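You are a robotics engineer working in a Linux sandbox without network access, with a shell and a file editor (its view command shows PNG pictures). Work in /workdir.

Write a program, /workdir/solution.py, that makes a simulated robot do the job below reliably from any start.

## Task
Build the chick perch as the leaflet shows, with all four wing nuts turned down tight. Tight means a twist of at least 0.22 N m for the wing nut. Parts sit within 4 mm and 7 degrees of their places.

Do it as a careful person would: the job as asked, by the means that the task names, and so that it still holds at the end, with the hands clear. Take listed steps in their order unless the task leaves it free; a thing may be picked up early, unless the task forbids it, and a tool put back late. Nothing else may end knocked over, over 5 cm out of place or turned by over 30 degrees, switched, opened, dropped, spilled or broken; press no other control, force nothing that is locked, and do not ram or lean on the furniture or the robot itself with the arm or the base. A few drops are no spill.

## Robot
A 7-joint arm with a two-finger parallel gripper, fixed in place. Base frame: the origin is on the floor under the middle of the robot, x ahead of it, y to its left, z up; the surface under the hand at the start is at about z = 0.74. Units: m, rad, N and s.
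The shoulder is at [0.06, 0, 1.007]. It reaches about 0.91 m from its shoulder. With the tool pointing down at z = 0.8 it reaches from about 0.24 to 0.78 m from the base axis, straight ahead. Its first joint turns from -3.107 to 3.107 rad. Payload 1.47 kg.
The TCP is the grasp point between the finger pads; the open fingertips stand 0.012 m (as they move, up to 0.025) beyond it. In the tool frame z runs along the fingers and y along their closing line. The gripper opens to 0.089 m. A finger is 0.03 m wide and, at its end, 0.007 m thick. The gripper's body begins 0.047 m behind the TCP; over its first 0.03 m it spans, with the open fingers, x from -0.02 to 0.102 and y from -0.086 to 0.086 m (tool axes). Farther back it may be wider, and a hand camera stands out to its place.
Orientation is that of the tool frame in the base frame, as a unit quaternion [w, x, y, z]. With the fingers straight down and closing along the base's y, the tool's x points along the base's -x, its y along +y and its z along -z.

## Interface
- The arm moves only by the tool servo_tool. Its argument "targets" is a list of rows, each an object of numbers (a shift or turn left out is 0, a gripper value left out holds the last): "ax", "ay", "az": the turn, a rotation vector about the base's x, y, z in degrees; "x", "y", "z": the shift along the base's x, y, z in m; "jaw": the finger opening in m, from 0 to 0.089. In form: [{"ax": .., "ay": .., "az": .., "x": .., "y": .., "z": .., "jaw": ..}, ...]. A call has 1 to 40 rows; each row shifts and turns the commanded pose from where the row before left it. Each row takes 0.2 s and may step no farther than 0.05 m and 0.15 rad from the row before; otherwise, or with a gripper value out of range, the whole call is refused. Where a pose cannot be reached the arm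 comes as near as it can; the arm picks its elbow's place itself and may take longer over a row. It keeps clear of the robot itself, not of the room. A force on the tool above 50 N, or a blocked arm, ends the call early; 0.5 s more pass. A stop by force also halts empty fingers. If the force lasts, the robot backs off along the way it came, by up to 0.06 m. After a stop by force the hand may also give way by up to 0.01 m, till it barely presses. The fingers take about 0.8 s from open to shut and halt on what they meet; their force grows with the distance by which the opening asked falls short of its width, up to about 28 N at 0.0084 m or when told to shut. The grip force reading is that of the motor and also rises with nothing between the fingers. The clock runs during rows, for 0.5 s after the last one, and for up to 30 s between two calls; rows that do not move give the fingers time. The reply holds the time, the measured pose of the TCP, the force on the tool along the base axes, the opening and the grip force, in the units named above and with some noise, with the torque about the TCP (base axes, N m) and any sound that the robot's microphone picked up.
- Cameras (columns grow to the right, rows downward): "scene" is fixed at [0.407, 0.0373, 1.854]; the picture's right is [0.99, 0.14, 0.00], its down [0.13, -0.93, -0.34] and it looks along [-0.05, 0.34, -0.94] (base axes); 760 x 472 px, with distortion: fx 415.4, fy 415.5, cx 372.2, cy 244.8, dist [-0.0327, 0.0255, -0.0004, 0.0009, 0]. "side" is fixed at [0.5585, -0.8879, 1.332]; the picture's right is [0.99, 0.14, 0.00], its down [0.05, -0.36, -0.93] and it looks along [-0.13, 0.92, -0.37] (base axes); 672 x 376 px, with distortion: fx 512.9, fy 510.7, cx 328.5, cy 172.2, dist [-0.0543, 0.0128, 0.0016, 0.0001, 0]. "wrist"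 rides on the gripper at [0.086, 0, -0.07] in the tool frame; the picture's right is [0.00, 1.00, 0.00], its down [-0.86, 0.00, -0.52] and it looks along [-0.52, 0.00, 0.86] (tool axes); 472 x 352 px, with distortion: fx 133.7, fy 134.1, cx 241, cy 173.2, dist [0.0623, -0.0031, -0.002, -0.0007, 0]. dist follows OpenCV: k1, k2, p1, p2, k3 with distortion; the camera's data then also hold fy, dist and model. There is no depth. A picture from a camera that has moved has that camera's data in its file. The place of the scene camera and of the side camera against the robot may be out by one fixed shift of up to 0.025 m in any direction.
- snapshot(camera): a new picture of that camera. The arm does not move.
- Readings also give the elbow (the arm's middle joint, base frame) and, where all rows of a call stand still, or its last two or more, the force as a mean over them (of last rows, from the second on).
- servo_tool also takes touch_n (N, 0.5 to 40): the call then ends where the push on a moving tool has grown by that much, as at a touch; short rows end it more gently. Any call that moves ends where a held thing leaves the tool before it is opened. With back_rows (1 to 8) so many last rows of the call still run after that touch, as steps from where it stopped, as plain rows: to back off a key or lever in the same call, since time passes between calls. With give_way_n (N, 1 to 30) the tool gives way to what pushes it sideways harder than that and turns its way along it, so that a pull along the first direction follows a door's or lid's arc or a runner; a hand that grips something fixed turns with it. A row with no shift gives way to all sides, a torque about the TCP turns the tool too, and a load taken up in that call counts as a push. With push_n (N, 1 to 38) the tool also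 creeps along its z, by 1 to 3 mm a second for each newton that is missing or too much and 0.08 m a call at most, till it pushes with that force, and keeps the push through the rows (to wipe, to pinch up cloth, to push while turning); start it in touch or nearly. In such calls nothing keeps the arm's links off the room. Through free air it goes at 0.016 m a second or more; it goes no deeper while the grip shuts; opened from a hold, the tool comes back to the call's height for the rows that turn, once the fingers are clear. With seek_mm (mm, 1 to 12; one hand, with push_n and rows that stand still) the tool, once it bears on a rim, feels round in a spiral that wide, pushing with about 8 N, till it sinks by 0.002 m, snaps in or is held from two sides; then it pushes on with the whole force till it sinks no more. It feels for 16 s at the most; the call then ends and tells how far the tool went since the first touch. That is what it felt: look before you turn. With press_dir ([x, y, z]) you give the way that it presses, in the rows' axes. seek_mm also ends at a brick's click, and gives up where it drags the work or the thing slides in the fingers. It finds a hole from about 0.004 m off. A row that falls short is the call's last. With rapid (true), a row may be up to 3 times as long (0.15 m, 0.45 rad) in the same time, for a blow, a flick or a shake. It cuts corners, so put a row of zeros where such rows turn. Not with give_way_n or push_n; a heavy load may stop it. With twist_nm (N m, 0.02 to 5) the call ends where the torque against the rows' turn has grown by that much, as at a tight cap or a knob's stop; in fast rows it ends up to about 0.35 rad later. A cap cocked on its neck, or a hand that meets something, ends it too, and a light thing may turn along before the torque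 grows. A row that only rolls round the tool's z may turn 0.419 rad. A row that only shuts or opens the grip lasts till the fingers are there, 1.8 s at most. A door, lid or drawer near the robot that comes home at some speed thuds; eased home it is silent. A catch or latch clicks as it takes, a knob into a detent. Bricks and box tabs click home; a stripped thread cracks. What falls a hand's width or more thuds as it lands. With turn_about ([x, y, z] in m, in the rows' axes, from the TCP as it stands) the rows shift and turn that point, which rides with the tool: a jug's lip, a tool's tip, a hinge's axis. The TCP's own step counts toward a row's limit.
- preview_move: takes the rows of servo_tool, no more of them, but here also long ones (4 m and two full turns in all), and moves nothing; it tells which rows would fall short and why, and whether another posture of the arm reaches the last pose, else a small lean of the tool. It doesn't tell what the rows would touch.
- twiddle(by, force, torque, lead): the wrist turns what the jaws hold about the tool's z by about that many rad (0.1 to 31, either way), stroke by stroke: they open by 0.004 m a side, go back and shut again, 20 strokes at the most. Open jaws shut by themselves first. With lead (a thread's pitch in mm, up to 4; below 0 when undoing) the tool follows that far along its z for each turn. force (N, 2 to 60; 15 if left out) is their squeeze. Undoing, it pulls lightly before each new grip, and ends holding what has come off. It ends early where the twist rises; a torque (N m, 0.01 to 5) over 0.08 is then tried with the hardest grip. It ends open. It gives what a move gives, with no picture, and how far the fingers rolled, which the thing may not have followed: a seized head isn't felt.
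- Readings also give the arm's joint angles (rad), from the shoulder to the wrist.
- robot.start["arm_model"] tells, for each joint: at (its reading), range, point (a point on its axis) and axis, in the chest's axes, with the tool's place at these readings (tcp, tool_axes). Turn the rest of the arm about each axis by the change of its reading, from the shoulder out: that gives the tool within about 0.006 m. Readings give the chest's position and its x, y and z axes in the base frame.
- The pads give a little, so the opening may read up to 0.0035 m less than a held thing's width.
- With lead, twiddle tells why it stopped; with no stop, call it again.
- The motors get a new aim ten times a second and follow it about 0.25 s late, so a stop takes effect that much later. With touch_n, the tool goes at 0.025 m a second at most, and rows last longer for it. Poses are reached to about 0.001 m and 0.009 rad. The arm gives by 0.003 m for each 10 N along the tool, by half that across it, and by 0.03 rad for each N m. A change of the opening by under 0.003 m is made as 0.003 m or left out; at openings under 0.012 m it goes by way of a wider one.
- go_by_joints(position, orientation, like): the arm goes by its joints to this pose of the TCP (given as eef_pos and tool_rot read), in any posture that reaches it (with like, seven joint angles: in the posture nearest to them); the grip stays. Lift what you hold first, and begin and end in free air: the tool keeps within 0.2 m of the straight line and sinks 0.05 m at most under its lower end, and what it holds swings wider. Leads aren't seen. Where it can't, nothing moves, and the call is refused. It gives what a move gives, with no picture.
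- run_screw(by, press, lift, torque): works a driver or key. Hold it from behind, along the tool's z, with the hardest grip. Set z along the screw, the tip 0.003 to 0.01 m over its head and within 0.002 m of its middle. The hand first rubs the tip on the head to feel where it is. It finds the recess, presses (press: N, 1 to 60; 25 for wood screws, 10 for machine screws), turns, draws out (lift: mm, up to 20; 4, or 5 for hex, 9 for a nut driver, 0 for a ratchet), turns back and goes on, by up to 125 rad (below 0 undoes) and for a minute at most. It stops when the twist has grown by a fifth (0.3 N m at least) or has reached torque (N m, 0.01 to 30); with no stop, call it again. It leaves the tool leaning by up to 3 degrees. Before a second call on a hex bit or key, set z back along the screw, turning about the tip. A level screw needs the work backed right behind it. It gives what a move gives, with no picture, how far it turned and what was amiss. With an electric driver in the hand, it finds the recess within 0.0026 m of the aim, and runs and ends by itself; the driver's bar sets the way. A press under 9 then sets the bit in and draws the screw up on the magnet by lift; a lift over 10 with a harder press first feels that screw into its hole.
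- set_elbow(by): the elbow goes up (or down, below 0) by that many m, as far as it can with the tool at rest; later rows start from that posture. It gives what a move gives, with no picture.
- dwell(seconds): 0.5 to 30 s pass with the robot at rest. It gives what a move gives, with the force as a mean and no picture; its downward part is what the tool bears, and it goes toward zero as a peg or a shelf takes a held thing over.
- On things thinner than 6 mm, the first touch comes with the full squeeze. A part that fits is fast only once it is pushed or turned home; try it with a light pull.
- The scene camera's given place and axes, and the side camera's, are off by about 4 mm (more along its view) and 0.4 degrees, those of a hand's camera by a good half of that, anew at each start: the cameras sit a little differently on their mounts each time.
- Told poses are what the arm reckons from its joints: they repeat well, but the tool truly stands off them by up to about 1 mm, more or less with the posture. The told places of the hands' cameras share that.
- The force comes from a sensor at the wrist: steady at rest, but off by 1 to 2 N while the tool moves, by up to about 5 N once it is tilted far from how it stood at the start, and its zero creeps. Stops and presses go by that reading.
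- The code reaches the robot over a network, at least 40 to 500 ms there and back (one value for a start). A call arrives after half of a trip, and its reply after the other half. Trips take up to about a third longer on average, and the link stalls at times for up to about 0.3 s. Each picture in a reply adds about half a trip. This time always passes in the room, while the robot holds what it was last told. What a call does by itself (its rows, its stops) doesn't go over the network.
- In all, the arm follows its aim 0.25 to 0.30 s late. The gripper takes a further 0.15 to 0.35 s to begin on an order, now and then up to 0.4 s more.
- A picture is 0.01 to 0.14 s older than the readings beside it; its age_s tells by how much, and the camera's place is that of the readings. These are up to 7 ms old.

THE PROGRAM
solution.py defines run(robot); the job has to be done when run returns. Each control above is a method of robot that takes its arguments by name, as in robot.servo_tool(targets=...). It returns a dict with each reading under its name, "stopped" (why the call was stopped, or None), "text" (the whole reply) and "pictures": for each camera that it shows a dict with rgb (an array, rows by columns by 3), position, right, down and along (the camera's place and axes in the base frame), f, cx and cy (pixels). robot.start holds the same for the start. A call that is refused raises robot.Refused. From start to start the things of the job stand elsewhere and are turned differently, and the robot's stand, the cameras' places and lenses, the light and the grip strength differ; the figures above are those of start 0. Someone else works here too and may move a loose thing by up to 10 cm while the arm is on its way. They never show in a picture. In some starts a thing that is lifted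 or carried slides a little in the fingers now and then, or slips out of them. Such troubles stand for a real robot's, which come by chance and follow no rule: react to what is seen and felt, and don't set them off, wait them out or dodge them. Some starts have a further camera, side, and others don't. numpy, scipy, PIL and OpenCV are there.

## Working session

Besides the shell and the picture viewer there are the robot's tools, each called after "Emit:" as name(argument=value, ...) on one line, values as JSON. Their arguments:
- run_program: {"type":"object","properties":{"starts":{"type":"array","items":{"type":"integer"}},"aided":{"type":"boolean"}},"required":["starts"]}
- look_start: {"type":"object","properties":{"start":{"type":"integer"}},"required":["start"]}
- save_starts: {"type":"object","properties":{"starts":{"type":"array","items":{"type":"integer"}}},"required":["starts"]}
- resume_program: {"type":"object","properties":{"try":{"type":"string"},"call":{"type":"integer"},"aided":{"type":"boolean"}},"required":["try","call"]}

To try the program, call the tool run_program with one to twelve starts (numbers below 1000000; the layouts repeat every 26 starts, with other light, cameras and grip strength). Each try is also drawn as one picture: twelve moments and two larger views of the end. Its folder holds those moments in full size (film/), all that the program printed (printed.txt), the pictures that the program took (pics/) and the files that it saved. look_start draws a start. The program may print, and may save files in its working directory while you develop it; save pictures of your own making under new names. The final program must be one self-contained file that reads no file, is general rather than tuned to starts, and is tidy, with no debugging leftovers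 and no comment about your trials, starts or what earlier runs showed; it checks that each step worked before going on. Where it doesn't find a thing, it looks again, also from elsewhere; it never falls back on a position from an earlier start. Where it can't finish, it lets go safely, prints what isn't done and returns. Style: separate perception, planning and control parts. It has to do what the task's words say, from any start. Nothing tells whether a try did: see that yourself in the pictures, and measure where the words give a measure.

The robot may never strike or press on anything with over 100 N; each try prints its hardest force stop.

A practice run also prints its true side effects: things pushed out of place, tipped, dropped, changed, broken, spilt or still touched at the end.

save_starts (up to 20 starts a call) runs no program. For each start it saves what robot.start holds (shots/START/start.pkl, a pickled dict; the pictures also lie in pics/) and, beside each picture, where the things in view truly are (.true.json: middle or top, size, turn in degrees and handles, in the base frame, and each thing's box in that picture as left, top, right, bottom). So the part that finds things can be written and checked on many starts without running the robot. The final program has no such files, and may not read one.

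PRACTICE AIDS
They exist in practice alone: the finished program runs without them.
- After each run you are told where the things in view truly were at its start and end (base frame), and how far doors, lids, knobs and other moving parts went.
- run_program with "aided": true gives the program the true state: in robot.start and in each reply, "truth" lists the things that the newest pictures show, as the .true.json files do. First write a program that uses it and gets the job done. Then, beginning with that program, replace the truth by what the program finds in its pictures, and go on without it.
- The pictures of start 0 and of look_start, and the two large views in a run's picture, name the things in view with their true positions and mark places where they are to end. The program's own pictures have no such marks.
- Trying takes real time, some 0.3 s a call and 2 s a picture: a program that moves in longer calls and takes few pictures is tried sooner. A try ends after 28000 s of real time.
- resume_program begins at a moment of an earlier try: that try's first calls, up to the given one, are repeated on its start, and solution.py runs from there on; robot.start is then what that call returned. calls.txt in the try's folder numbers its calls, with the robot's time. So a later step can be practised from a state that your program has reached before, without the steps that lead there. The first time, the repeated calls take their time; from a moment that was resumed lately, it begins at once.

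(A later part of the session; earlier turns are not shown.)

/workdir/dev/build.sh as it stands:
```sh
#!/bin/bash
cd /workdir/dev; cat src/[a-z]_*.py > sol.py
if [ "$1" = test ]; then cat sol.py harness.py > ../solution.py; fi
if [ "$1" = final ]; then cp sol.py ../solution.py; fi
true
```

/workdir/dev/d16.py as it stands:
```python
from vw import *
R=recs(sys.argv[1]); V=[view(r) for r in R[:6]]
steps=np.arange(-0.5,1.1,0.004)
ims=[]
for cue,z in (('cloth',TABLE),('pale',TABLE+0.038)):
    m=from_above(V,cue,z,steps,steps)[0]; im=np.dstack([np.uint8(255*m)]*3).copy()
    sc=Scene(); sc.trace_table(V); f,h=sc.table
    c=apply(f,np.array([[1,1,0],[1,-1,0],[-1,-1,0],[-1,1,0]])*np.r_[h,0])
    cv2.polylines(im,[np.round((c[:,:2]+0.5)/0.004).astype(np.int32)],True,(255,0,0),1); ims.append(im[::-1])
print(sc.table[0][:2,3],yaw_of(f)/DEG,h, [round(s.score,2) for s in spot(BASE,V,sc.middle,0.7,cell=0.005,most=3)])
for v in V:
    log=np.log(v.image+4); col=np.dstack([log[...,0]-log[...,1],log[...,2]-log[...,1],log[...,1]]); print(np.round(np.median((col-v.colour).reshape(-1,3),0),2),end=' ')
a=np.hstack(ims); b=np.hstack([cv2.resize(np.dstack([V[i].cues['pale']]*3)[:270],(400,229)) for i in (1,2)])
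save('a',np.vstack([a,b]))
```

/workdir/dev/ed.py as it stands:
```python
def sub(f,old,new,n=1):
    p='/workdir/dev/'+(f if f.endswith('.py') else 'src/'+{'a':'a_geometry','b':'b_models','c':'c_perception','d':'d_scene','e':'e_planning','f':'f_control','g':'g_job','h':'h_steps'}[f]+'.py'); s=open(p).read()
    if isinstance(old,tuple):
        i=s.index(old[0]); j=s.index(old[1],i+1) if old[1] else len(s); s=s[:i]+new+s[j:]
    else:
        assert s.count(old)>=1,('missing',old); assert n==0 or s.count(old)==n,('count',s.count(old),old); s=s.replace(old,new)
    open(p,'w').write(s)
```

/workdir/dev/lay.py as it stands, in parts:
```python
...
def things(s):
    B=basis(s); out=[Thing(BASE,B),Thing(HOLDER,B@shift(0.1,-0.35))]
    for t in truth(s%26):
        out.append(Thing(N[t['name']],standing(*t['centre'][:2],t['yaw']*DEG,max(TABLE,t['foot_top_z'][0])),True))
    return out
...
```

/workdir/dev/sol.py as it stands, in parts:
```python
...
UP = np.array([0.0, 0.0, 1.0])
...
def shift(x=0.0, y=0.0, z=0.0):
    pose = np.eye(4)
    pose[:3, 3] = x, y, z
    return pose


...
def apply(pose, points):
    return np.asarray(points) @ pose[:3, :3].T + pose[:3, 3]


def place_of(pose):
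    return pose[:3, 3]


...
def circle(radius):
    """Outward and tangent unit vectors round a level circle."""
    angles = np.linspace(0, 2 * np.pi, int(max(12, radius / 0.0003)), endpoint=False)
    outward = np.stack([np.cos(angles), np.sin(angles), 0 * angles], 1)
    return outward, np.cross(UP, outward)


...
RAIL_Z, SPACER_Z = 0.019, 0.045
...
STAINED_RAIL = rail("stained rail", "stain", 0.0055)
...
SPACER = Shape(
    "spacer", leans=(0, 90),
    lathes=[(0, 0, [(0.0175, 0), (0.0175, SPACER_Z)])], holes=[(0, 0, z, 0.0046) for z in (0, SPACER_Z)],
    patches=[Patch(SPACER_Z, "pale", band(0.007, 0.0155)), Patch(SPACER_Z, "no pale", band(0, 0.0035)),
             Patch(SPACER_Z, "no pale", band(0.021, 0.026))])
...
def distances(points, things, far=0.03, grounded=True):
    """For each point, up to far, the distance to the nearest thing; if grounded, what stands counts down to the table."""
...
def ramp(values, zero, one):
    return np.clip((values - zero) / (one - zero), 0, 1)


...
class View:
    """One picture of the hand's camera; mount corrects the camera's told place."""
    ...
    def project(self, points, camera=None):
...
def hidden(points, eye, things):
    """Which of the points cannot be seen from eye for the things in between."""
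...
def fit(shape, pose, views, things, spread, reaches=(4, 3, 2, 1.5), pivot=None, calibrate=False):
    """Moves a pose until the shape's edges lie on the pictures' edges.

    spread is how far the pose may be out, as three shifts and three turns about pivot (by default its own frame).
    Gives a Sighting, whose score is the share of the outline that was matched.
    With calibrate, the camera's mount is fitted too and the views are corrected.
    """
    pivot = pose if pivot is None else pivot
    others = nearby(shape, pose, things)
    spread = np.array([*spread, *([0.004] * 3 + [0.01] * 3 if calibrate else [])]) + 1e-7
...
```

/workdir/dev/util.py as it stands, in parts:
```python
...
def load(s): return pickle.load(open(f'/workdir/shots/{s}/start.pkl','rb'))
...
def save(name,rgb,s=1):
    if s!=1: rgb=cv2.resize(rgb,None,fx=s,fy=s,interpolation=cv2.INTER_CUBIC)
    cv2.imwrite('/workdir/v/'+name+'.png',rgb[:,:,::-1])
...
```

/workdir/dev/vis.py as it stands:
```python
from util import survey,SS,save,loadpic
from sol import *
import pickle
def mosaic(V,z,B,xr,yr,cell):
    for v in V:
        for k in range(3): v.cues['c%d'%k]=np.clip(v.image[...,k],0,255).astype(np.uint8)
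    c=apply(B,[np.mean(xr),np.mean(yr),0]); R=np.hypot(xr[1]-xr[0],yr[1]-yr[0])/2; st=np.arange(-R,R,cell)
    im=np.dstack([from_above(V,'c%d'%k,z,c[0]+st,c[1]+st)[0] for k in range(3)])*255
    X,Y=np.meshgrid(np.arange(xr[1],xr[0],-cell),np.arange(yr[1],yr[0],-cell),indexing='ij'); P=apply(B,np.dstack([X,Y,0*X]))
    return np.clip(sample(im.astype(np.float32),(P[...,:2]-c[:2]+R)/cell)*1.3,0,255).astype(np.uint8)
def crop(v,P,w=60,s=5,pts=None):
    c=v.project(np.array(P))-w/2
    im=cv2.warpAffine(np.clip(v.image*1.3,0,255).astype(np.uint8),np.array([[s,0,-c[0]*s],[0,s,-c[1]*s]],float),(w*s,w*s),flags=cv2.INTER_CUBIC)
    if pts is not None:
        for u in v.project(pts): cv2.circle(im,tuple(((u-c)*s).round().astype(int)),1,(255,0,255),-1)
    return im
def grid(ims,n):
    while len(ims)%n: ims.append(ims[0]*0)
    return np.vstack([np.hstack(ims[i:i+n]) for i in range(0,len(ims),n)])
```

View /workdir/v/a.png

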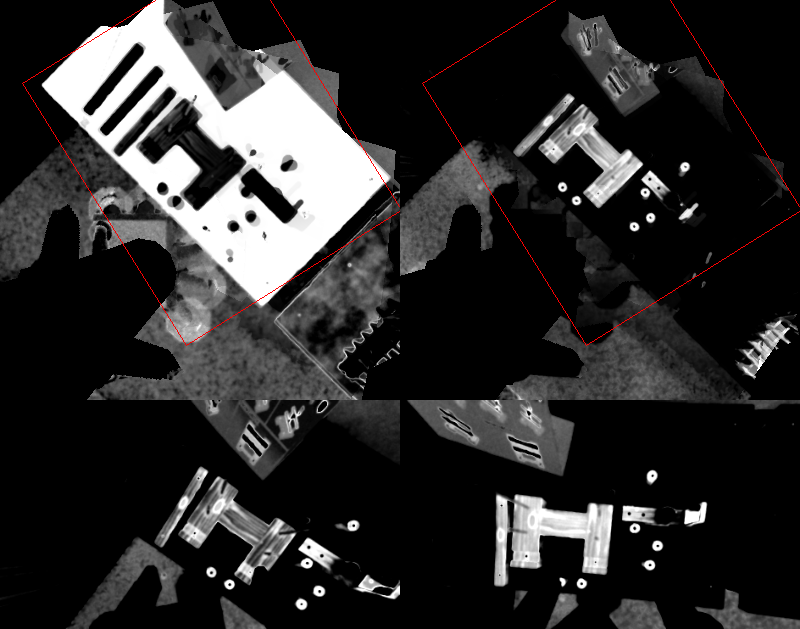

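```bash
cd /workdir/dev; cat c1.py; cat util.py | head -40; ls /workdir/shots | tr '\n' ' '; cat t2.py
```

```text
# labelled pixels per start
from vw import *
import os
D={}
for d in sorted(glob.glob('/workdir/runs/0[23]*'),reverse=True):
    run=os.path.basename(d); st=run.split('start')[1]
    if int(run[:3])<23 or st in D or not os.path.exists(d+'/views.pkl'): continue
    f=open(d+'/views.pkl','rb'); R=[]
    try:
        while len(R)<2 or not any(l for _,_,l in R[-1]['things']): R.append(pickle.load(f))
    except EOFError: continue
    r=R[-1]; sc=Scene(); V=[view(x,r['mount']) for x in R[:-1]]; sc.trace_table(V[:6]); sc.things=[Thing(SH[n],p,l) for n,p,l in r['things'] if p[2,3]>.735]
    out={'cloth':[],'nut':[],'run':run,'n':len(V),'things':r['things'],'table':sc.table,'mount':r['mount']}
    for v in V[11:]:
        log=np.log(v.image+4); c=np.dstack([log[...,0]-log[...,1],log[...,2]-log[...,1],log[...,1]]); cl=(c-v.colour)[0,0]
        depth,faces=Clues.foresee(type('x',(),dict(view=v,within_table=staticmethod(sc.within_table))),sc.things)
        m=(cv2.erode((faces==1).astype(np.uint8),np.ones((9,9)))>0)&(depth<.4)
        loc=v.colour-np.dstack([cv2.medianBlur(np.clip(v.colour[...,k]*50+128,0,255).astype(np.uint8),21) for k in range(3)])/50+128/50
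        X=np.dstack([v.colour,loc,0*c+cl]); out['cloth'].append(X[m][::40])
        for t in sc.loose(NUT):
            if norm((t.place-place_of(v.camera))[:2])<.12:
                P=apply(t.pose,np.r_[circle(.0054)[0]*.0054+.01*UP,[[.015,0,.0204],[-.015,0,.0204]]*3]); u=v.project(P).round().astype(int)
                ok=v.beside(sc.without(t))[u[:,1],u[:,0]]>0; out['nut'].append(X[u[ok,1],u[ok,0]])
    out['cloth']=np.vstack(out['cloth']); out['nut']=np.vstack(out['nut']); D[st]=out
pickle.dump(D,open('px.pkl','wb'))
np.set_printoptions(precision=2,suppress=True,linewidth=200)
for st,o in D.items(): print(st.rjust(3),o['cloth'][:,6:].mean(0),'cloth99',np.percentile(o['cloth'][:,:6],99,0),'nut40',np.percentile(o['nut'][:,:6],40,0))
import pickle,cv2,json,numpy as np,glob,os
def load(s): return pickle.load(open(f'/workdir/shots/{s}/start.pkl','rb'))
def truth(s):
    th={}
    for c in ('scene','side','wrist'):
        for t in json.load(open(f'/workdir/shots/{s}/pics/000_{c}.true.json'))['things']:
            th[(t['name'],tuple(t['centre']))]=t
    return list(th.values())
def loadpic(path):
    p=json.load(open(path.replace('.png','.json')))
    p['rgb']=cv2.imread(path)[:,:,::-1].copy()
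    for k in ('position','right','down','along','dist'): p[k]=np.array(p[k],float)
    return p
def proj(p,X):
    X=np.asarray(X,float)-p['position']
    z=X@p['along']; x=X@p['right']/z; y=X@p['down']/z
    k1,k2,p1,p2,k3=p['dist']; r2=x*x+y*y
    g=1+k1*r2+k2*r2*r2+k3*r2**3
    xd=x*g+2*p1*x*y+p2*(r2+2*x*x); yd=y*g+p1*(r2+2*y*y)+2*p2*x*y
    return np.stack([p['f']*xd+p['cx'],p['fy']*yd+p['cy']],-1)
def ray(p,uv):
    uv=np.asarray(uv,float).reshape(-1,1,2)
    K=np.array([[p['f'],0,p['cx']],[0,p['fy'],p['cy']],[0,0,1]])
    n=cv2.undistortPointsIter(uv,K,np.array(p['dist'],float),None,None,(3,50,1e-9)).reshape(-1,2)
    d=n[:,:1]*p['right']+n[:,1:]*p['down']+p['along']
    return d/np.linalg.norm(d,axis=1,keepdims=True)
def onz(p,uv,z):
    d=ray(p,uv); return p['position']+d*((z-p['position'][2])/d[:,2:3])
def ortho(p,z,x0,x1,y0,y1,res):
    xs=np.arange(x1,x0,-res); ys=np.arange(y1,y0,-res)
    X,Y=np.meshgrid(xs,ys,indexing='ij')
    uv=proj(p,np.stack([X,Y,np.full_like(X,z)],-1)).astype(np.float32)
    return cv2.remap(p['rgb'],uv[...,0],uv[...,1],cv2.INTER_CUBIC)
def save(name,rgb,s=1):
    if s!=1: rgb=cv2.resize(rgb,None,fx=s,fy=s,interpolation=cv2.INTER_CUBIC)
    cv2.imwrite('/workdir/v/'+name+'.png',rgb[:,:,::-1])
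def tri(obs):
    A=np.zeros((3,3));b=np.zeros(3)
    for p,uv in obs:
        d=ray(p,uv)[0]; M=np.eye(3)-np.outer(d,d); A+=M; b+=M@p['position']
0 1 10 11 12 13 14 15 16 17 18 19 2 20 21 22 23 24 25 3 4 5 6 7 8 9 from vw import *
import lay,time
def surv(key):
    if isinstance(key,int):
        vs,B,tr=survey(key); print([t for t,_,_ in vs][:3],len(vs)) if 0 else 0
        return [View(p,T,0.089,np.eye(4)) for tag,T,p in vs],key
    R=recs(key); n=next((i for i,r in enumerate(R) if any(l for _,_,l in r['things'])),len(R)); return [view(r,np.eye(4)) for r in R[:n]],int(key.split('start')[1])
def run(key):
    V,s=surv(key); t0=time.time(); sc=Scene(); sc.trace_table(V[:6])
    for shape in (BASE,LEAFLET):
        f=sc.sightings(shape,V[:6],sc.middle,.7,sc.things)
        if f: sc.add(shape,f[0].pose)
    sc.base=sc.things[1]; sc.move_base(fit(BASE,sc.base.pose,V[:6],[],(0.01,0.01,0,0,0,0.05),(5,4,3,2)).pose)
    sc.move_base(fit(BASE,sc.base.pose,V[6:],[],(0.01,0.01,0.001,0,0,0.05),(5,4,3,2,1.5,1.5),calibrate=True).pose)
    m=inv(V[6].told)@V[6].camera
    for v in V: v.camera=v.told@m
    out=[]; o=sc.sightings
    def s2(shape,*a,**k):
        n=KIT[shape]; r=o(shape,*a[:5],n+1)
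        out.append('%s %d:%s|%s'%(shape.name[:4],len(r[:n]),'%.2f'%min([x.score for x in r[:n]] or [0]),'%.2f'%r[n].score if len(r)>n else '-')); return r[:n]
    sc.sightings=s2; sc.take_stock(V)
    miss=[t.shape.name for t in lay.things(s)[2:] if min([norm((t.place-u.place)[:2]) for u in sc.loose(t.shape)] or [1])>0.005]
    T=apply(inv(sc.base.pose)@sc.table[0],np.c_[sc.table[1]*[[1,1],[1,-1],[-1,-1],[-1,1]],[0]*4]); lf=inv(sc.base.pose)@sc.things[2].pose; out.append('leaf %s %.0f'%(place_of(lf)[:2].round(2),yaw_of(lf)/DEG) if sc.things[2].shape is LEAFLET else 'NOLEAF')
    print(key,'  '.join(out),'MISS',miss,T.min(0)[:2].round(2),T.max(0)[:2].round(2),'%.0fs'%(time.time()-t0),flush=True)
    return sc,V
if __name__=='__main__':
    for k in sys.argv[1:] or ['023_start20','023_start1','021_start6']+SS: run(int(k) if str(k).isdigit() else k)
```

Emit:
save_starts(starts=[1000,1001,1002,1003,1004,1005,1006,1007,1008,1009,1010,1011,1012,1013,1014,1015,1016,1017,1018,1019])

```text
shots/1000: start.pkl, pics/000_scene.true.json, pics/000_wrist.true.json, pics/000_side.true.json
shots/1001: start.pkl, pics/000_scene.true.json, pics/000_wrist.true.json, pics/000_side.true.json
shots/1002: start.pkl, pics/000_scene.true.json, pics/000_wrist.true.json, pics/000_side.true.json
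shots/1003: start.pkl, pics/000_scene.true.json, pics/000_wrist.true.json, pics/000_side.true.json
shots/1004: start.pkl, pics/000_scene.true.json, pics/000_wrist.true.json, pics/000_side.true.json
shots/1005: start.pkl, pics/000_scene.true.json, pics/000_wrist.true.json, pics/000_side.true.json
shots/1006: start.pkl, pics/000_scene.true.json, pics/000_wrist.true.json, pics/000_side.true.json
shots/1007: start.pkl, pics/000_scene.true.json, pics/000_wrist.true.json, pics/000_side.true.json
shots/1008: start.pkl, pics/000_scene.true.json, pics/000_wrist.true.json, pics/000_side.true.json
shots/1009: start.pkl, pics/000_scene.true.json, pics/000_wrist.true.json, pics/000_side.true.json
shots/1010: start.pkl, pics/000_scene.true.json, pics/000_wrist.true.json, pics/000_side.true.json
shots/1011: start.pkl, pics/000_scene.true.json, pics/000_wrist.true.json, pics/000_side.true.json
shots/1012: start.pkl, pics/000_scene.true.json, pics/000_wrist.true.json, pics/000_side.true.json
shots/1013: start.pkl, pics/000_scene.true.json, pics/000_wrist.true.json, pics/000_side.true.json
shots/1014: start.pkl, pics/000_scene.true.json, pics/000_wrist.true.json, pics/000_side.true.json
shots/1015: start.pkl, pics/000_scene.true.json, pics/000_wrist.true.json, pics/000_side.true.json
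shots/1016: start.pkl, pics/000_scene.true.json, pics/000_wrist.true.json, pics/000_side.true.json
shots/1017: start.pkl, pics/000_scene.true.json, pics/000_wrist.true.json, pics/000_side.true.json
shots/1018: start.pkl, pics/000_scene.true.json, pics/000_wrist.true.json, pics/000_side.true.json
shots/1019: start.pkl, pics/000_scene.true.json, pics/000_wrist.true.json, pics/000_side.true.json
```

Emit:
save_starts(starts=[1020,1021,1022,1023,1024,1025,1026,1027,1028,1029,1030,1031,1032,1033,1034,1035,1036,1037,1038,1039])

```text
shots/1020: start.pkl, pics/000_scene.true.json, pics/000_wrist.true.json, pics/000_side.true.json
shots/1021: start.pkl, pics/000_scene.true.json, pics/000_wrist.true.json, pics/000_side.true.json
shots/1022: start.pkl, pics/000_scene.true.json, pics/000_wrist.true.json, pics/000_side.true.json
shots/1023: start.pkl, pics/000_scene.true.json, pics/000_wrist.true.json, pics/000_side.true.json
shots/1024: start.pkl, pics/000_scene.true.json, pics/000_wrist.true.json, pics/000_side.true.json
shots/1025: start.pkl, pics/000_scene.true.json, pics/000_wrist.true.json, pics/000_side.true.json
shots/1026: start.pkl, pics/000_scene.true.json, pics/000_wrist.true.json, pics/000_side.true.json
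shots/1027: start.pkl, pics/000_scene.true.json, pics/000_wrist.true.json, pics/000_side.true.json
shots/1028: start.pkl, pics/000_scene.true.json, pics/000_wrist.true.json, pics/000_side.true.json
shots/1029: start.pkl, pics/000_scene.true.json, pics/000_wrist.true.json, pics/000_side.true.json
shots/1030: start.pkl, pics/000_scene.true.json, pics/000_wrist.true.json, pics/000_side.true.json
shots/1031: start.pkl, pics/000_scene.true.json, pics/000_wrist.true.json, pics/000_side.true.json
shots/1032: start.pkl, pics/000_scene.true.json, pics/000_wrist.true.json, pics/000_side.true.json
shots/1033: start.pkl, pics/000_scene.true.json, pics/000_wrist.true.json, pics/000_side.true.json
shots/1034: start.pkl, pics/000_scene.true.json, pics/000_wrist.true.json, pics/000_side.true.json
shots/1035: start.pkl, pics/000_scene.true.json, pics/000_wrist.true.json, pics/000_side.true.json
shots/1036: start.pkl, pics/000_scene.true.json, pics/000_wrist.true.json, pics/000_side.true.json
shots/1037: start.pkl, pics/000_scene.true.json, pics/000_wrist.true.json, pics/000_side.true.json
shots/1038: start.pkl, pics/000_scene.true.json, pics/000_wrist.true.json, pics/000_side.true.json
shots/1039: start.pkl, pics/000_scene.true.json, pics/000_wrist.true.json, pics/000_side.true.json
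```

Emit:
save_starts(starts=[1040,1041,1042,1043,1044,1045,1046,1047,1048,1049,1050,1051,1052,1053,1054,1055,1056,1057,1058,1059])

```text
shots/1040: start.pkl, pics/000_scene.true.json, pics/000_wrist.true.json, pics/000_side.true.json
shots/1041: start.pkl, pics/000_scene.true.json, pics/000_wrist.true.json, pics/000_side.true.json
shots/1042: start.pkl, pics/000_scene.true.json, pics/000_wrist.true.json, pics/000_side.true.json
shots/1043: start.pkl, pics/000_scene.true.json, pics/000_wrist.true.json, pics/000_side.true.json
shots/1044: start.pkl, pics/000_scene.true.json, pics/000_wrist.true.json, pics/000_side.true.json
shots/1045: start.pkl, pics/000_scene.true.json, pics/000_wrist.true.json, pics/000_side.true.json
shots/1046: start.pkl, pics/000_scene.true.json, pics/000_wrist.true.json, pics/000_side.true.json
shots/1047: start.pkl, pics/000_scene.true.json, pics/000_wrist.true.json, pics/000_side.true.json
shots/1048: start.pkl, pics/000_scene.true.json, pics/000_wrist.true.json, pics/000_side.true.json
shots/1049: start.pkl, pics/000_scene.true.json, pics/000_wrist.true.json, pics/000_side.true.json
shots/1050: start.pkl, pics/000_scene.true.json, pics/000_wrist.true.json, pics/000_side.true.json
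shots/1051: start.pkl, pics/000_scene.true.json, pics/000_wrist.true.json, pics/000_side.true.json
shots/1052: start.pkl, pics/000_scene.true.json, pics/000_wrist.true.json, pics/000_side.true.json
shots/1053: start.pkl, pics/000_scene.true.json, pics/000_wrist.true.json, pics/000_side.true.json
shots/1054: start.pkl, pics/000_scene.true.json, pics/000_wrist.true.json, pics/000_side.true.json
shots/1055: start.pkl, pics/000_scene.true.json, pics/000_wrist.true.json, pics/000_side.true.json
shots/1056: start.pkl, pics/000_scene.true.json, pics/000_wrist.true.json, pics/000_side.true.json
shots/1057: start.pkl, pics/000_scene.true.json, pics/000_wrist.true.json, pics/000_side.true.json
shots/1058: start.pkl, pics/000_scene.true.json, pics/000_wrist.true.json, pics/000_side.true.json
shots/1059: start.pkl, pics/000_scene.true.json, pics/000_wrist.true.json, pics/000_side.true.json
```

Emit:
save_starts(starts=[1060,1061,1062,1063,1064,1065,1066,1067,1068,1069,1070,1071,1072,1073,1074,1075,1076,1077,230,196])

```text
shots/1060: start.pkl, pics/000_scene.true.json, pics/000_wrist.true.json, pics/000_side.true.json
shots/1061: start.pkl, pics/000_scene.true.json, pics/000_wrist.true.json, pics/000_side.true.json
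shots/1062: start.pkl, pics/000_scene.true.json, pics/000_wrist.true.json, pics/000_side.true.json
shots/1063: start.pkl, pics/000_scene.true.json, pics/000_wrist.true.json, pics/000_side.true.json
shots/1064: start.pkl, pics/000_scene.true.json, pics/000_wrist.true.json, pics/000_side.true.json
shots/1065: start.pkl, pics/000_scene.true.json, pics/000_wrist.true.json, pics/000_side.true.json
shots/1066: start.pkl, pics/000_scene.true.json, pics/000_wrist.true.json, pics/000_side.true.json
shots/1067: start.pkl, pics/000_scene.true.json, pics/000_wrist.true.json, pics/000_side.true.json
shots/1068: start.pkl, pics/000_scene.true.json, pics/000_wrist.true.json, pics/000_side.true.json
shots/1069: start.pkl, pics/000_scene.true.json, pics/000_wrist.true.json, pics/000_side.true.json
shots/1070: start.pkl, pics/000_scene.true.json, pics/000_wrist.true.json, pics/000_side.true.json
shots/1071: start.pkl, pics/000_scene.true.json, pics/000_wrist.true.json, pics/000_side.true.json
shots/1072: start.pkl, pics/000_scene.true.json, pics/000_wrist.true.json, pics/000_side.true.json
shots/1073: start.pkl, pics/000_scene.true.json, pics/000_wrist.true.json, pics/000_side.true.json
shots/1074: start.pkl, pics/000_scene.true.json, pics/000_wrist.true.json, pics/000_side.true.json
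shots/1075: start.pkl, pics/000_scene.true.json, pics/000_wrist.true.json, pics/000_side.true.json
shots/1076: start.pkl, pics/000_scene.true.json, pics/000_wrist.true.json, pics/000_side.true.json
shots/1077: start.pkl, pics/000_scene.true.json, pics/000_wrist.true.json, pics/000_side.true.json
shots/230: start.pkl, pics/000_scene.true.json, pics/000_wrist.true.json, pics/000_side.true.json
shots/196: start.pkl, pics/000_scene.true.json, pics/000_wrist.true.json, pics/000_side.true.json
```

```bash
cd /workdir/dev; cat lay.py; python3 - <<'E'
from util import *
ims=[]
for s in list(range(1000,1046))+[230,196]:
    im=load(s)['pictures']['wrist']['rgb'][:270]; im=cv2.resize(im,(177,101),interpolation=cv2.INTER_AREA); cv2.putText(im,str(s),(2,12),0,0.4,(255,0,255),1); ims.append(im)
save('a',np.vstack([np.hstack(ims[i:i+8]) for i in range(0,48,8)]))
E
```

```text
from util import truth,basepose,save
from sol import *
N={'pale rail':PALE_RAIL,'stained rail':STAINED_RAIL,'round spacer':SPACER,'wooden peg':PEG,'wing nut':NUT,'treat cup':CUP,'small mirror':MIRROR}
def basis(s):
    R,t=basepose(s); B=np.eye(4); B[:3,:3]=R; B[:3,3]=[t[0],t[1],TABLE]; return B
def things(s):
    B=basis(s); out=[Thing(BASE,B),Thing(HOLDER,B@shift(0.1,-0.35))]
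    for t in truth(s%26):
        out.append(Thing(N[t['name']],standing(*t['centre'][:2],t['yaw']*DEG,max(TABLE,t['foot_top_z'][0])),True))
    return out
def draw(th,B,sc=330):
    im=np.full((int(0.75*sc),int(1.3*sc),3),255,np.uint8)
    def px(P):
        q=apply(inv(B),P); return np.stack([(0.66-q[...,1])*sc,(0.37-q[...,0])*sc],-1).round().astype(np.int32)
    col={'base':(200,170,90),'pale rail':(220,190,100),'stained rail':(130,50,30),'spacer':(230,160,40),'peg':(0,0,0),'wing nut':(0,0,255),'cup':(255,0,0),'mirror':(0,160,0),'holder':(190,190,190)}
    for t in th:
        for so in t.shape.solids:
            cv2.fillConvexPoly(im,cv2.convexHull(px(apply(t.pose,skin(so,0.005)))),col.get(t.shape.name,(9,9,9)))
    a=np.linspace(0,7,200)
    for r in (0.2,0.72):
        cv2.polylines(im,[px(SHOULDER+r*np.stack([np.cos(a),np.sin(a),0*a],1))],False,(120,120,255),1)
    cv2.rectangle(im,(0,0),im.shape[1::-1],(0,0,0),1)
    return im
if __name__=='__main__':
    ims=[]
    for s in range(26):
        im=draw(things(s),basis(s),290); cv2.putText(im,str(s),(4,14),0,0.5,(0,0,0)); ims.append(im)
    while len(ims)%4: ims.append(ims[0]*0)
    save('lay',np.vstack([np.hstack(ims[i:i+4]) for i in range(0,len(ims),4)]))
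```

View /workdir/v/a.png

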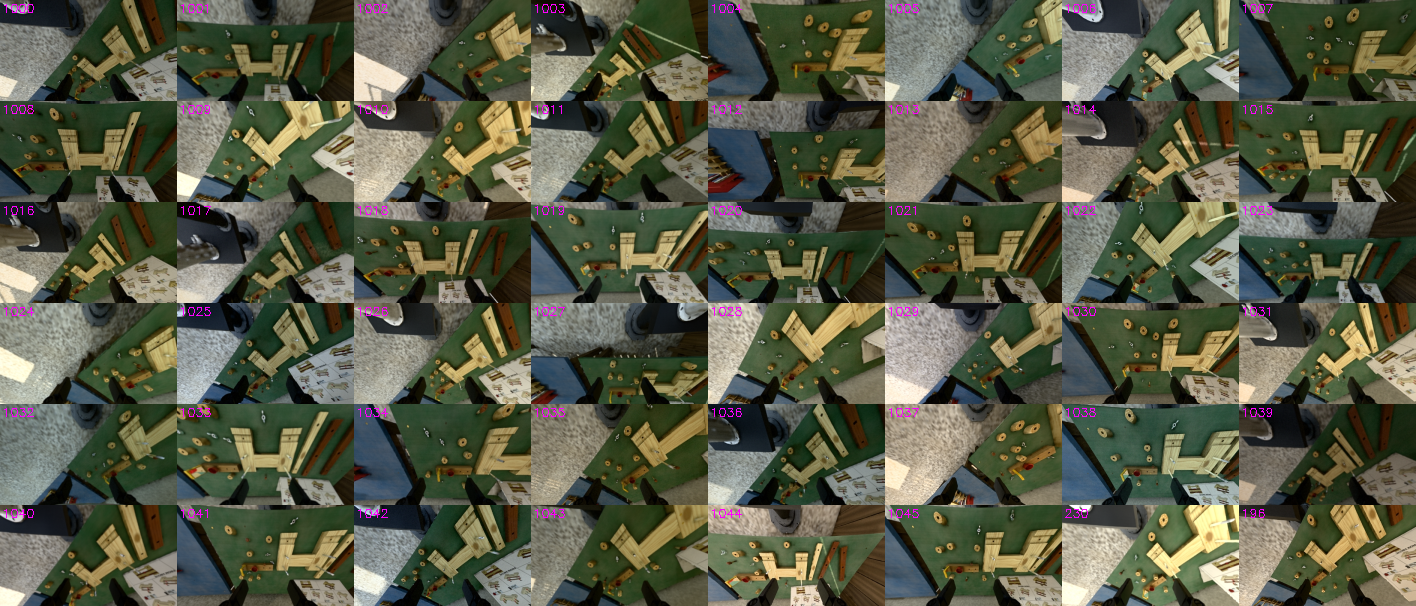

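```bash
cd /workdir/dev; sed -n 40,80p util.py; cat > c2.py <<'E'
from vw import *
from util import load
import lay,os
D={}
for s in sorted(map(int,os.listdir('/workdir/shots'))):
    st=load(s); w,x,y,z=st['tool_rot']; T=shift(*st['eef_pos']); T[:3,:3]=Rotation.from_quat([x,y,z,w]).as_matrix()
    v=View(st['pictures']['wrist'],T,0.089,np.eye(4)); th=lay.things(s%26); B=th[0].pose
    def px(P,own=None):
        u=v.project(P).round().astype(int); ok=(u[:,0]>5)&(u[:,0]<466)&(u[:,1]>5)&(u[:,1]<262)&((P-place_of(v.camera))@v.camera[:3,2]>0.15); P,u=P[ok],u[ok]
        ok=v.free[u[:,1],u[:,0]]>0
        if len(P): ok&=~hidden(P+0.002*UP,place_of(v.camera),[(t.shape,t.pose) for t in th])
        return v.image[u[ok,1],u[ok,0]]
    def grid(xs,ys,z,n=25): X,Y=np.meshgrid(np.linspace(*xs,n),np.linspace(*ys,n)); return np.c_[X.ravel(),Y.ravel(),0*X.ravel()+z]
    o={}
    P=apply(B,grid((-0.15,0.15),(-0.55,0.5),0,60)); o['cloth']=px(P[distances(P,th)>0.015])
    o['base']=px(apply(B,np.vstack([grid((-0.05,0.11),(s_*0.09,s_*0.16),0.038) for s_ in (1,-1)])))
    o['stain']=px(np.vstack([apply(t.pose,grid((-0.11,0.11),(-0.008,0.008),RAIL_Z,15)) for t in th if t.shape is STAINED_RAIL]))
    o['spacer']=px(np.vstack([apply(t.pose,circle(0.011)[0]*0.011+SPACER_Z*UP) for t in th if t.shape is SPACER]))
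    o['floor']=px(apply(B,grid((-0.45,-0.26),(-0.6,-0.3),0)))
    o['paper']=px(apply(B,grid((0.27,0.3),(0.05,0.3),0.06)))
    log=np.log(v.image+4); o['ref']=(np.dstack([log[...,0]-log[...,1],log[...,2]-log[...,1],log[...,1]])-v.colour)[0,0]
    D[s]=o
pickle.dump(D,open('px2.pkl','wb'))
def col(p): l=np.log(p+4); return np.c_[l[:,0]-l[:,1],l[:,2]-l[:,1],l[:,1]]
np.set_printoptions(precision=2,suppress=True,linewidth=200)
ref=np.array([o['ref'] for o in D.values()]); print('ref',np.percentile(ref,[0,5,50,95,100],0).T)
for k in ('cloth','base','spacer','stain','floor','paper'):
    M=np.array([np.r_[np.median(col(o[k]),0)-o['ref'],o['ref']] for o in D.values() if len(o[k])>30]); print(k,len(M),*np.percentile(M[:,:3],[0,5,50,95,100],0).T)
    A=np.c_[np.ones(len(M)),M[:,3:]-np.median(ref,0)]; c=np.linalg.lstsq(A,M[:,:3],rcond=None)[0]; print('   reg',*c.T,'res',(M[:,:3]-A@c).std(0),'raw',M[:,:3].std(0))
print({k:(np.median(col(v),0)-D[230]['ref']).round(2) for k,v in D[230].items() if k!='ref' and len(v)},D[230]['ref'])
E
OMP_NUM_THREADS=1 python3 c2.py
```

```text
        d=ray(p,uv)[0]; M=np.eye(3)-np.outer(d,d); A+=M; b+=M@p['position']
    X=np.linalg.solve(A,b)
    return X,[float(np.linalg.norm(proj(p,X)-uv)) for p,uv in obs]
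def basepose(s):
    c=[t for t in truth(s%26) if t['name']=='treat cup'][0]; a=np.radians(c['yaw']+90)
    R=np.array([[np.cos(a),-np.sin(a),0],[np.sin(a),np.cos(a),0],[0,0,1]])
    t=np.array(c['centre'])-R@[0.1,-0.35,0]; t[2]=0
    return R,t
def survey(s):
    f=sorted(glob.glob(f'/workdir/runs/01[89]_start{s}/views.pkl'))[-1]
    views,B,tr=pickle.load(open(f,'rb'))
    for tag,T,p in views:
        p['rgb']=cv2.imdecode(p['rgb'],1)
        for k in ('position','right','down','along','dist'): p[k]=np.array(p[k],float)
    return views,B,tr
SS=[6,0,11,19,28,35,44,65,76,101,121]
ref [[-0.63 -0.55 -0.33 -0.2  -0.16]
 [-0.83 -0.75 -0.55 -0.34 -0.22]
 [ 3.75  4.    4.22  4.54  4.82]]
cloth 106 [-0.02  0.01  0.02  0.05  0.06] [-0.07 -0.05 -0.    0.04  0.06] [-0.05 -0.03  0.01  0.07  0.1 ]
   reg [ 0.03 -0.02 -0.03 -0.01] [-0.    0.   -0.04 -0.  ] [ 0.01 -0.06 -0.1   0.04] res [0.01 0.03 0.03] raw [0.01 0.03 0.03]
base 104 [0.26 0.36 0.44 0.59 0.69] [-0.06 -0.01  0.1   0.24  0.29] [0.64 0.69 0.77 0.87 0.91]
   reg [ 0.45 -0.57 -0.03 -0.15] [ 0.11 -0.13 -0.58 -0.02] [ 0.78 -0.16 -0.14 -0.11] res [0.02 0.02 0.04] raw [0.08 0.08 0.05]
spacer 106 [0.37 0.43 0.52 0.67 0.77] [-0.17 -0.13 -0.04  0.11  0.18] [0.21 0.43 0.55 0.65 0.75]
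   reg [ 0.53 -0.54  0.01 -0.15] [-0.03 -0.21 -0.5   0.05] [ 0.55 -0.18 -0.08 -0.06] res [0.02 0.05 0.07] raw [0.07 0.07 0.08]
stain 56 [0.8  0.86 0.97 1.15 1.22] [-1.17 -1.07 -0.8  -0.48 -0.42] [-0.7  -0.68 -0.5  -0.38 -0.3 ]
   reg [ 0.97 -0.54  0.12 -0.28] [-0.79 -0.04 -0.34  0.03] [-0.52 -0.5  -0.65  0.19] res [0.04 0.18 0.08] raw [0.1  0.18 0.1 ]
floor 76 [0.24 0.26 0.34 0.5  0.6 ] [0.23 0.29 0.49 0.66 0.69] [-0.01  0.24  0.7   1.03  1.13]
   reg [ 0.35 -0.54  0.08 -0.12] [ 0.47 -0.23 -0.82 -0.07] [ 0.68 -1.13 -0.54 -0.15] res [0.02 0.02 0.18] raw [0.07 0.11 0.23]
paper 84 [0.24 0.29 0.37 0.51 0.57] [-0.1  -0.04  0.4   0.6   0.68] [0.17 0.36 0.69 0.95 1.04]
   reg [ 0.38 -0.56 -0.03 -0.1 ] [ 0.41  0.04 -0.55 -0.37] [ 0.72 -0.05 -0.11 -0.44] res [0.03 0.12 0.15] raw [0.07 0.17 0.18]
{'cloth': array([0.02, 0.  , 0.02], dtype=float32), 'base': array([ 0.26, -0.  ,  0.68], dtype=float32), 'spacer': array([ 0.39, -0.09,  0.47], dtype=float32), 'floor': array([0.24, 0.27, 0.46], dtype=float32), 'paper': array([0.25, 0.26, 0.62], dtype=float32)} [-0.2  -0.39  4.82]
```

```bash
cd /workdir/dev; cat > /tmp/e1.py <<'E'
import sys; sys.path.insert(0,'/workdir/dev')
from ed import sub
sub('c','''        around = cv2.medianBlur''','''        red = red / np.clip(1 - 1.35 * (cloth[0] + 0.33) - 0.33 * (cloth[2] - 4.2), 0.55, 1)     # for washed-out pictures
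        around = cv2.medianBlur''')
E
python3 /tmp/e1.py; ./build.sh; cat > c3.py <<'E'
from vw import *
D=pickle.load(open('px2.pkl','rb'))
def col(p): l=np.log(p+4); return np.c_[l[:,0]-l[:,1],l[:,2]-l[:,1],l[:,1]]
def cues(p,cloth,nrm):
    red,blue,light=(col(p)-cloth).T; warm=red+0.75*(cloth[0]+0.35); ruddy=warm-0.3*light
    if nrm: red=red/np.clip(1-1.35*(cloth[0]+0.33)-0.33*(cloth[2]-4.2),0.55,1)
    return dict(cloth=ramp(red,0.3,0.12)*ramp(blue,0.5,0.35),paper=ramp(light,0.1,0.4)*ramp(red,0.1,0.25)*ramp(blue-warm,-0.35,-0.15),pale=ramp(red,0.2,0.35)*ramp(ruddy,0.7,0.5)*ramp(light,-0.2,0.3),stain=ramp(ruddy,0.5,0.75)*ramp(warm,0.4,0.55))
for k,c in (('cloth','cloth'),('floor','cloth'),('paper','cloth'),('base','cloth'),('base','pale'),('spacer','pale'),('cloth','pale'),('stain','stain'),('paper','paper'),('cloth','paper')):
    for nrm in (0,1):
        M={s:cues(o[k],o['ref'],nrm)[c].mean() for s,o in D.items() if len(o[k])>30}; S=sorted(M,key=M.get)
        print(k,c,nrm,' '.join('%d:%.2f'%(s,M[s]) for s in S[:3]),'| med %.2f |'%M[S[len(S)//2]],' '.join('%d:%.2f'%(s,M[s]) for s in S[-3:]))
for name,f in (('vivid',lambda c:1-1.35*(c[0]+0.33)-0.33*(c[2]-4.2)),('red',lambda c:c[0]),('blue',lambda c:c[1]),('light',lambda c:c[2])):
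    S=sorted(D,key=lambda s:f(D[s]['ref'])); print(name,[(s,round(float(f(D[s]['ref'])),2)) for s in S[:5]+S[-5:]])
E
OMP_NUM_THREADS=1 python3 c3.py; OMP_NUM_THREADS=1 python3 d16.py 033_start230
```

```text
cloth cloth 0 1033:0.81 2:0.85 1036:0.86 | med 0.95 | 1002:0.98 1:0.98 1046:0.99
cloth cloth 1 1033:0.80 2:0.85 1036:0.86 | med 0.95 | 1038:0.98 1:0.98 1046:0.99
floor cloth 0 0:0.00 2:0.00 3:0.00 | med 0.00 | 1050:0.14 1044:0.26 230:0.30
floor cloth 1 0:0.00 2:0.00 3:0.00 | med 0.00 | 1059:0.02 1046:0.11 1005:0.11
paper cloth 0 0:0.00 1:0.00 2:0.00 | med 0.00 | 1033:0.36 1003:0.36 1063:0.37
paper cloth 1 0:0.00 1:0.00 2:0.00 | med 0.00 | 1033:0.36 1003:0.36 1063:0.37
base cloth 0 0:0.00 1:0.00 2:0.00 | med 0.00 | 1046:0.00 1044:0.03 230:0.24
base cloth 1 0:0.00 1:0.00 2:0.00 | med 0.00 | 1060:0.00 1075:0.00 1046:0.00
base pale 0 230:0.43 1044:0.70 24:0.91 | med 1.00 | 1032:1.00 1052:1.00 1062:1.00
base pale 1 230:0.97 1029:0.98 25:0.99 | med 1.00 | 1052:1.00 1062:1.00 1068:1.00
spacer pale 0 1008:0.54 1075:0.84 1046:0.87 | med 1.00 | 1070:1.00 1076:1.00 1077:1.00
spacer pale 1 1008:0.54 1075:0.84 1046:0.87 | med 1.00 | 1070:1.00 1076:1.00 1077:1.00
cloth pale 0 196:0.00 1046:0.00 1:0.00 | med 0.02 | 1000:0.08 1062:0.08 2:0.09
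cloth pale 1 1046:0.00 1:0.00 196:0.00 | med 0.02 | 1033:0.08 1062:0.08 2:0.09
stain stain 0 18:0.86 20:0.88 1:0.91 | med 1.00 | 1070:1.00 1072:1.00 1076:1.00
stain stain 1 18:0.86 20:0.88 1:0.91 | med 1.00 | 1070:1.00 1072:1.00 1076:1.00
paper paper 0 25:0.15 1022:0.23 1065:0.29 | med 0.73 | 1043:1.00 1054:1.00 1060:1.00
paper paper 1 25:0.15 1022:0.23 1065:0.29 | med 0.73 | 1043:1.00 1054:1.00 1060:1.00
cloth paper 0 230:0.00 1037:0.00 10:0.00 | med 0.00 | 1062:0.04 1025:0.05 1036:0.06
cloth paper 1 10:0.00 1037:0.00 1038:0.00 | med 0.00 | 1062:0.04 1025:0.05 1036:0.06
vivid [(1044, 0.6), (230, 0.62), (196, 0.71), (1037, 0.74), (1010, 0.74), (1067, 1.34), (1025, 1.41), (5, 1.45), (1077, 1.45), (1036, 1.47)]
red [(1077, -0.63), (1036, -0.62), (5, -0.61), (1025, -0.61), (1067, -0.6), (230, -0.2), (1037, -0.2), (1069, -0.18), (196, -0.17), (1044, -0.16)]
blue [(1035, -0.83), (1052, -0.79), (14, -0.77), (1062, -0.76), (1003, -0.76), (1005, -0.33), (1056, -0.3), (1006, -0.27), (1067, -0.27), (1038, -0.22)]
light [(1039, 3.75), (1076, 3.9), (11, 3.95), (1036, 3.97), (5, 3.99), (1009, 4.55), (24, 4.57), (1050, 4.67), (1044, 4.71), (230, 4.82)]
[0.364 0.568] 45.0 [0.35921024 0.61942554] [np.float64(0.96), np.float64(0.35), np.float64(0.33)]
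[-0.21 -0.39  4.68] [-0.21 -0.38  4.85] [-0.21 -0.37  4.73] [-0.2  -0.36  4.83] [-0.2  -0.34  4.9 ] [-0.2  -0.36  4.76] 
```

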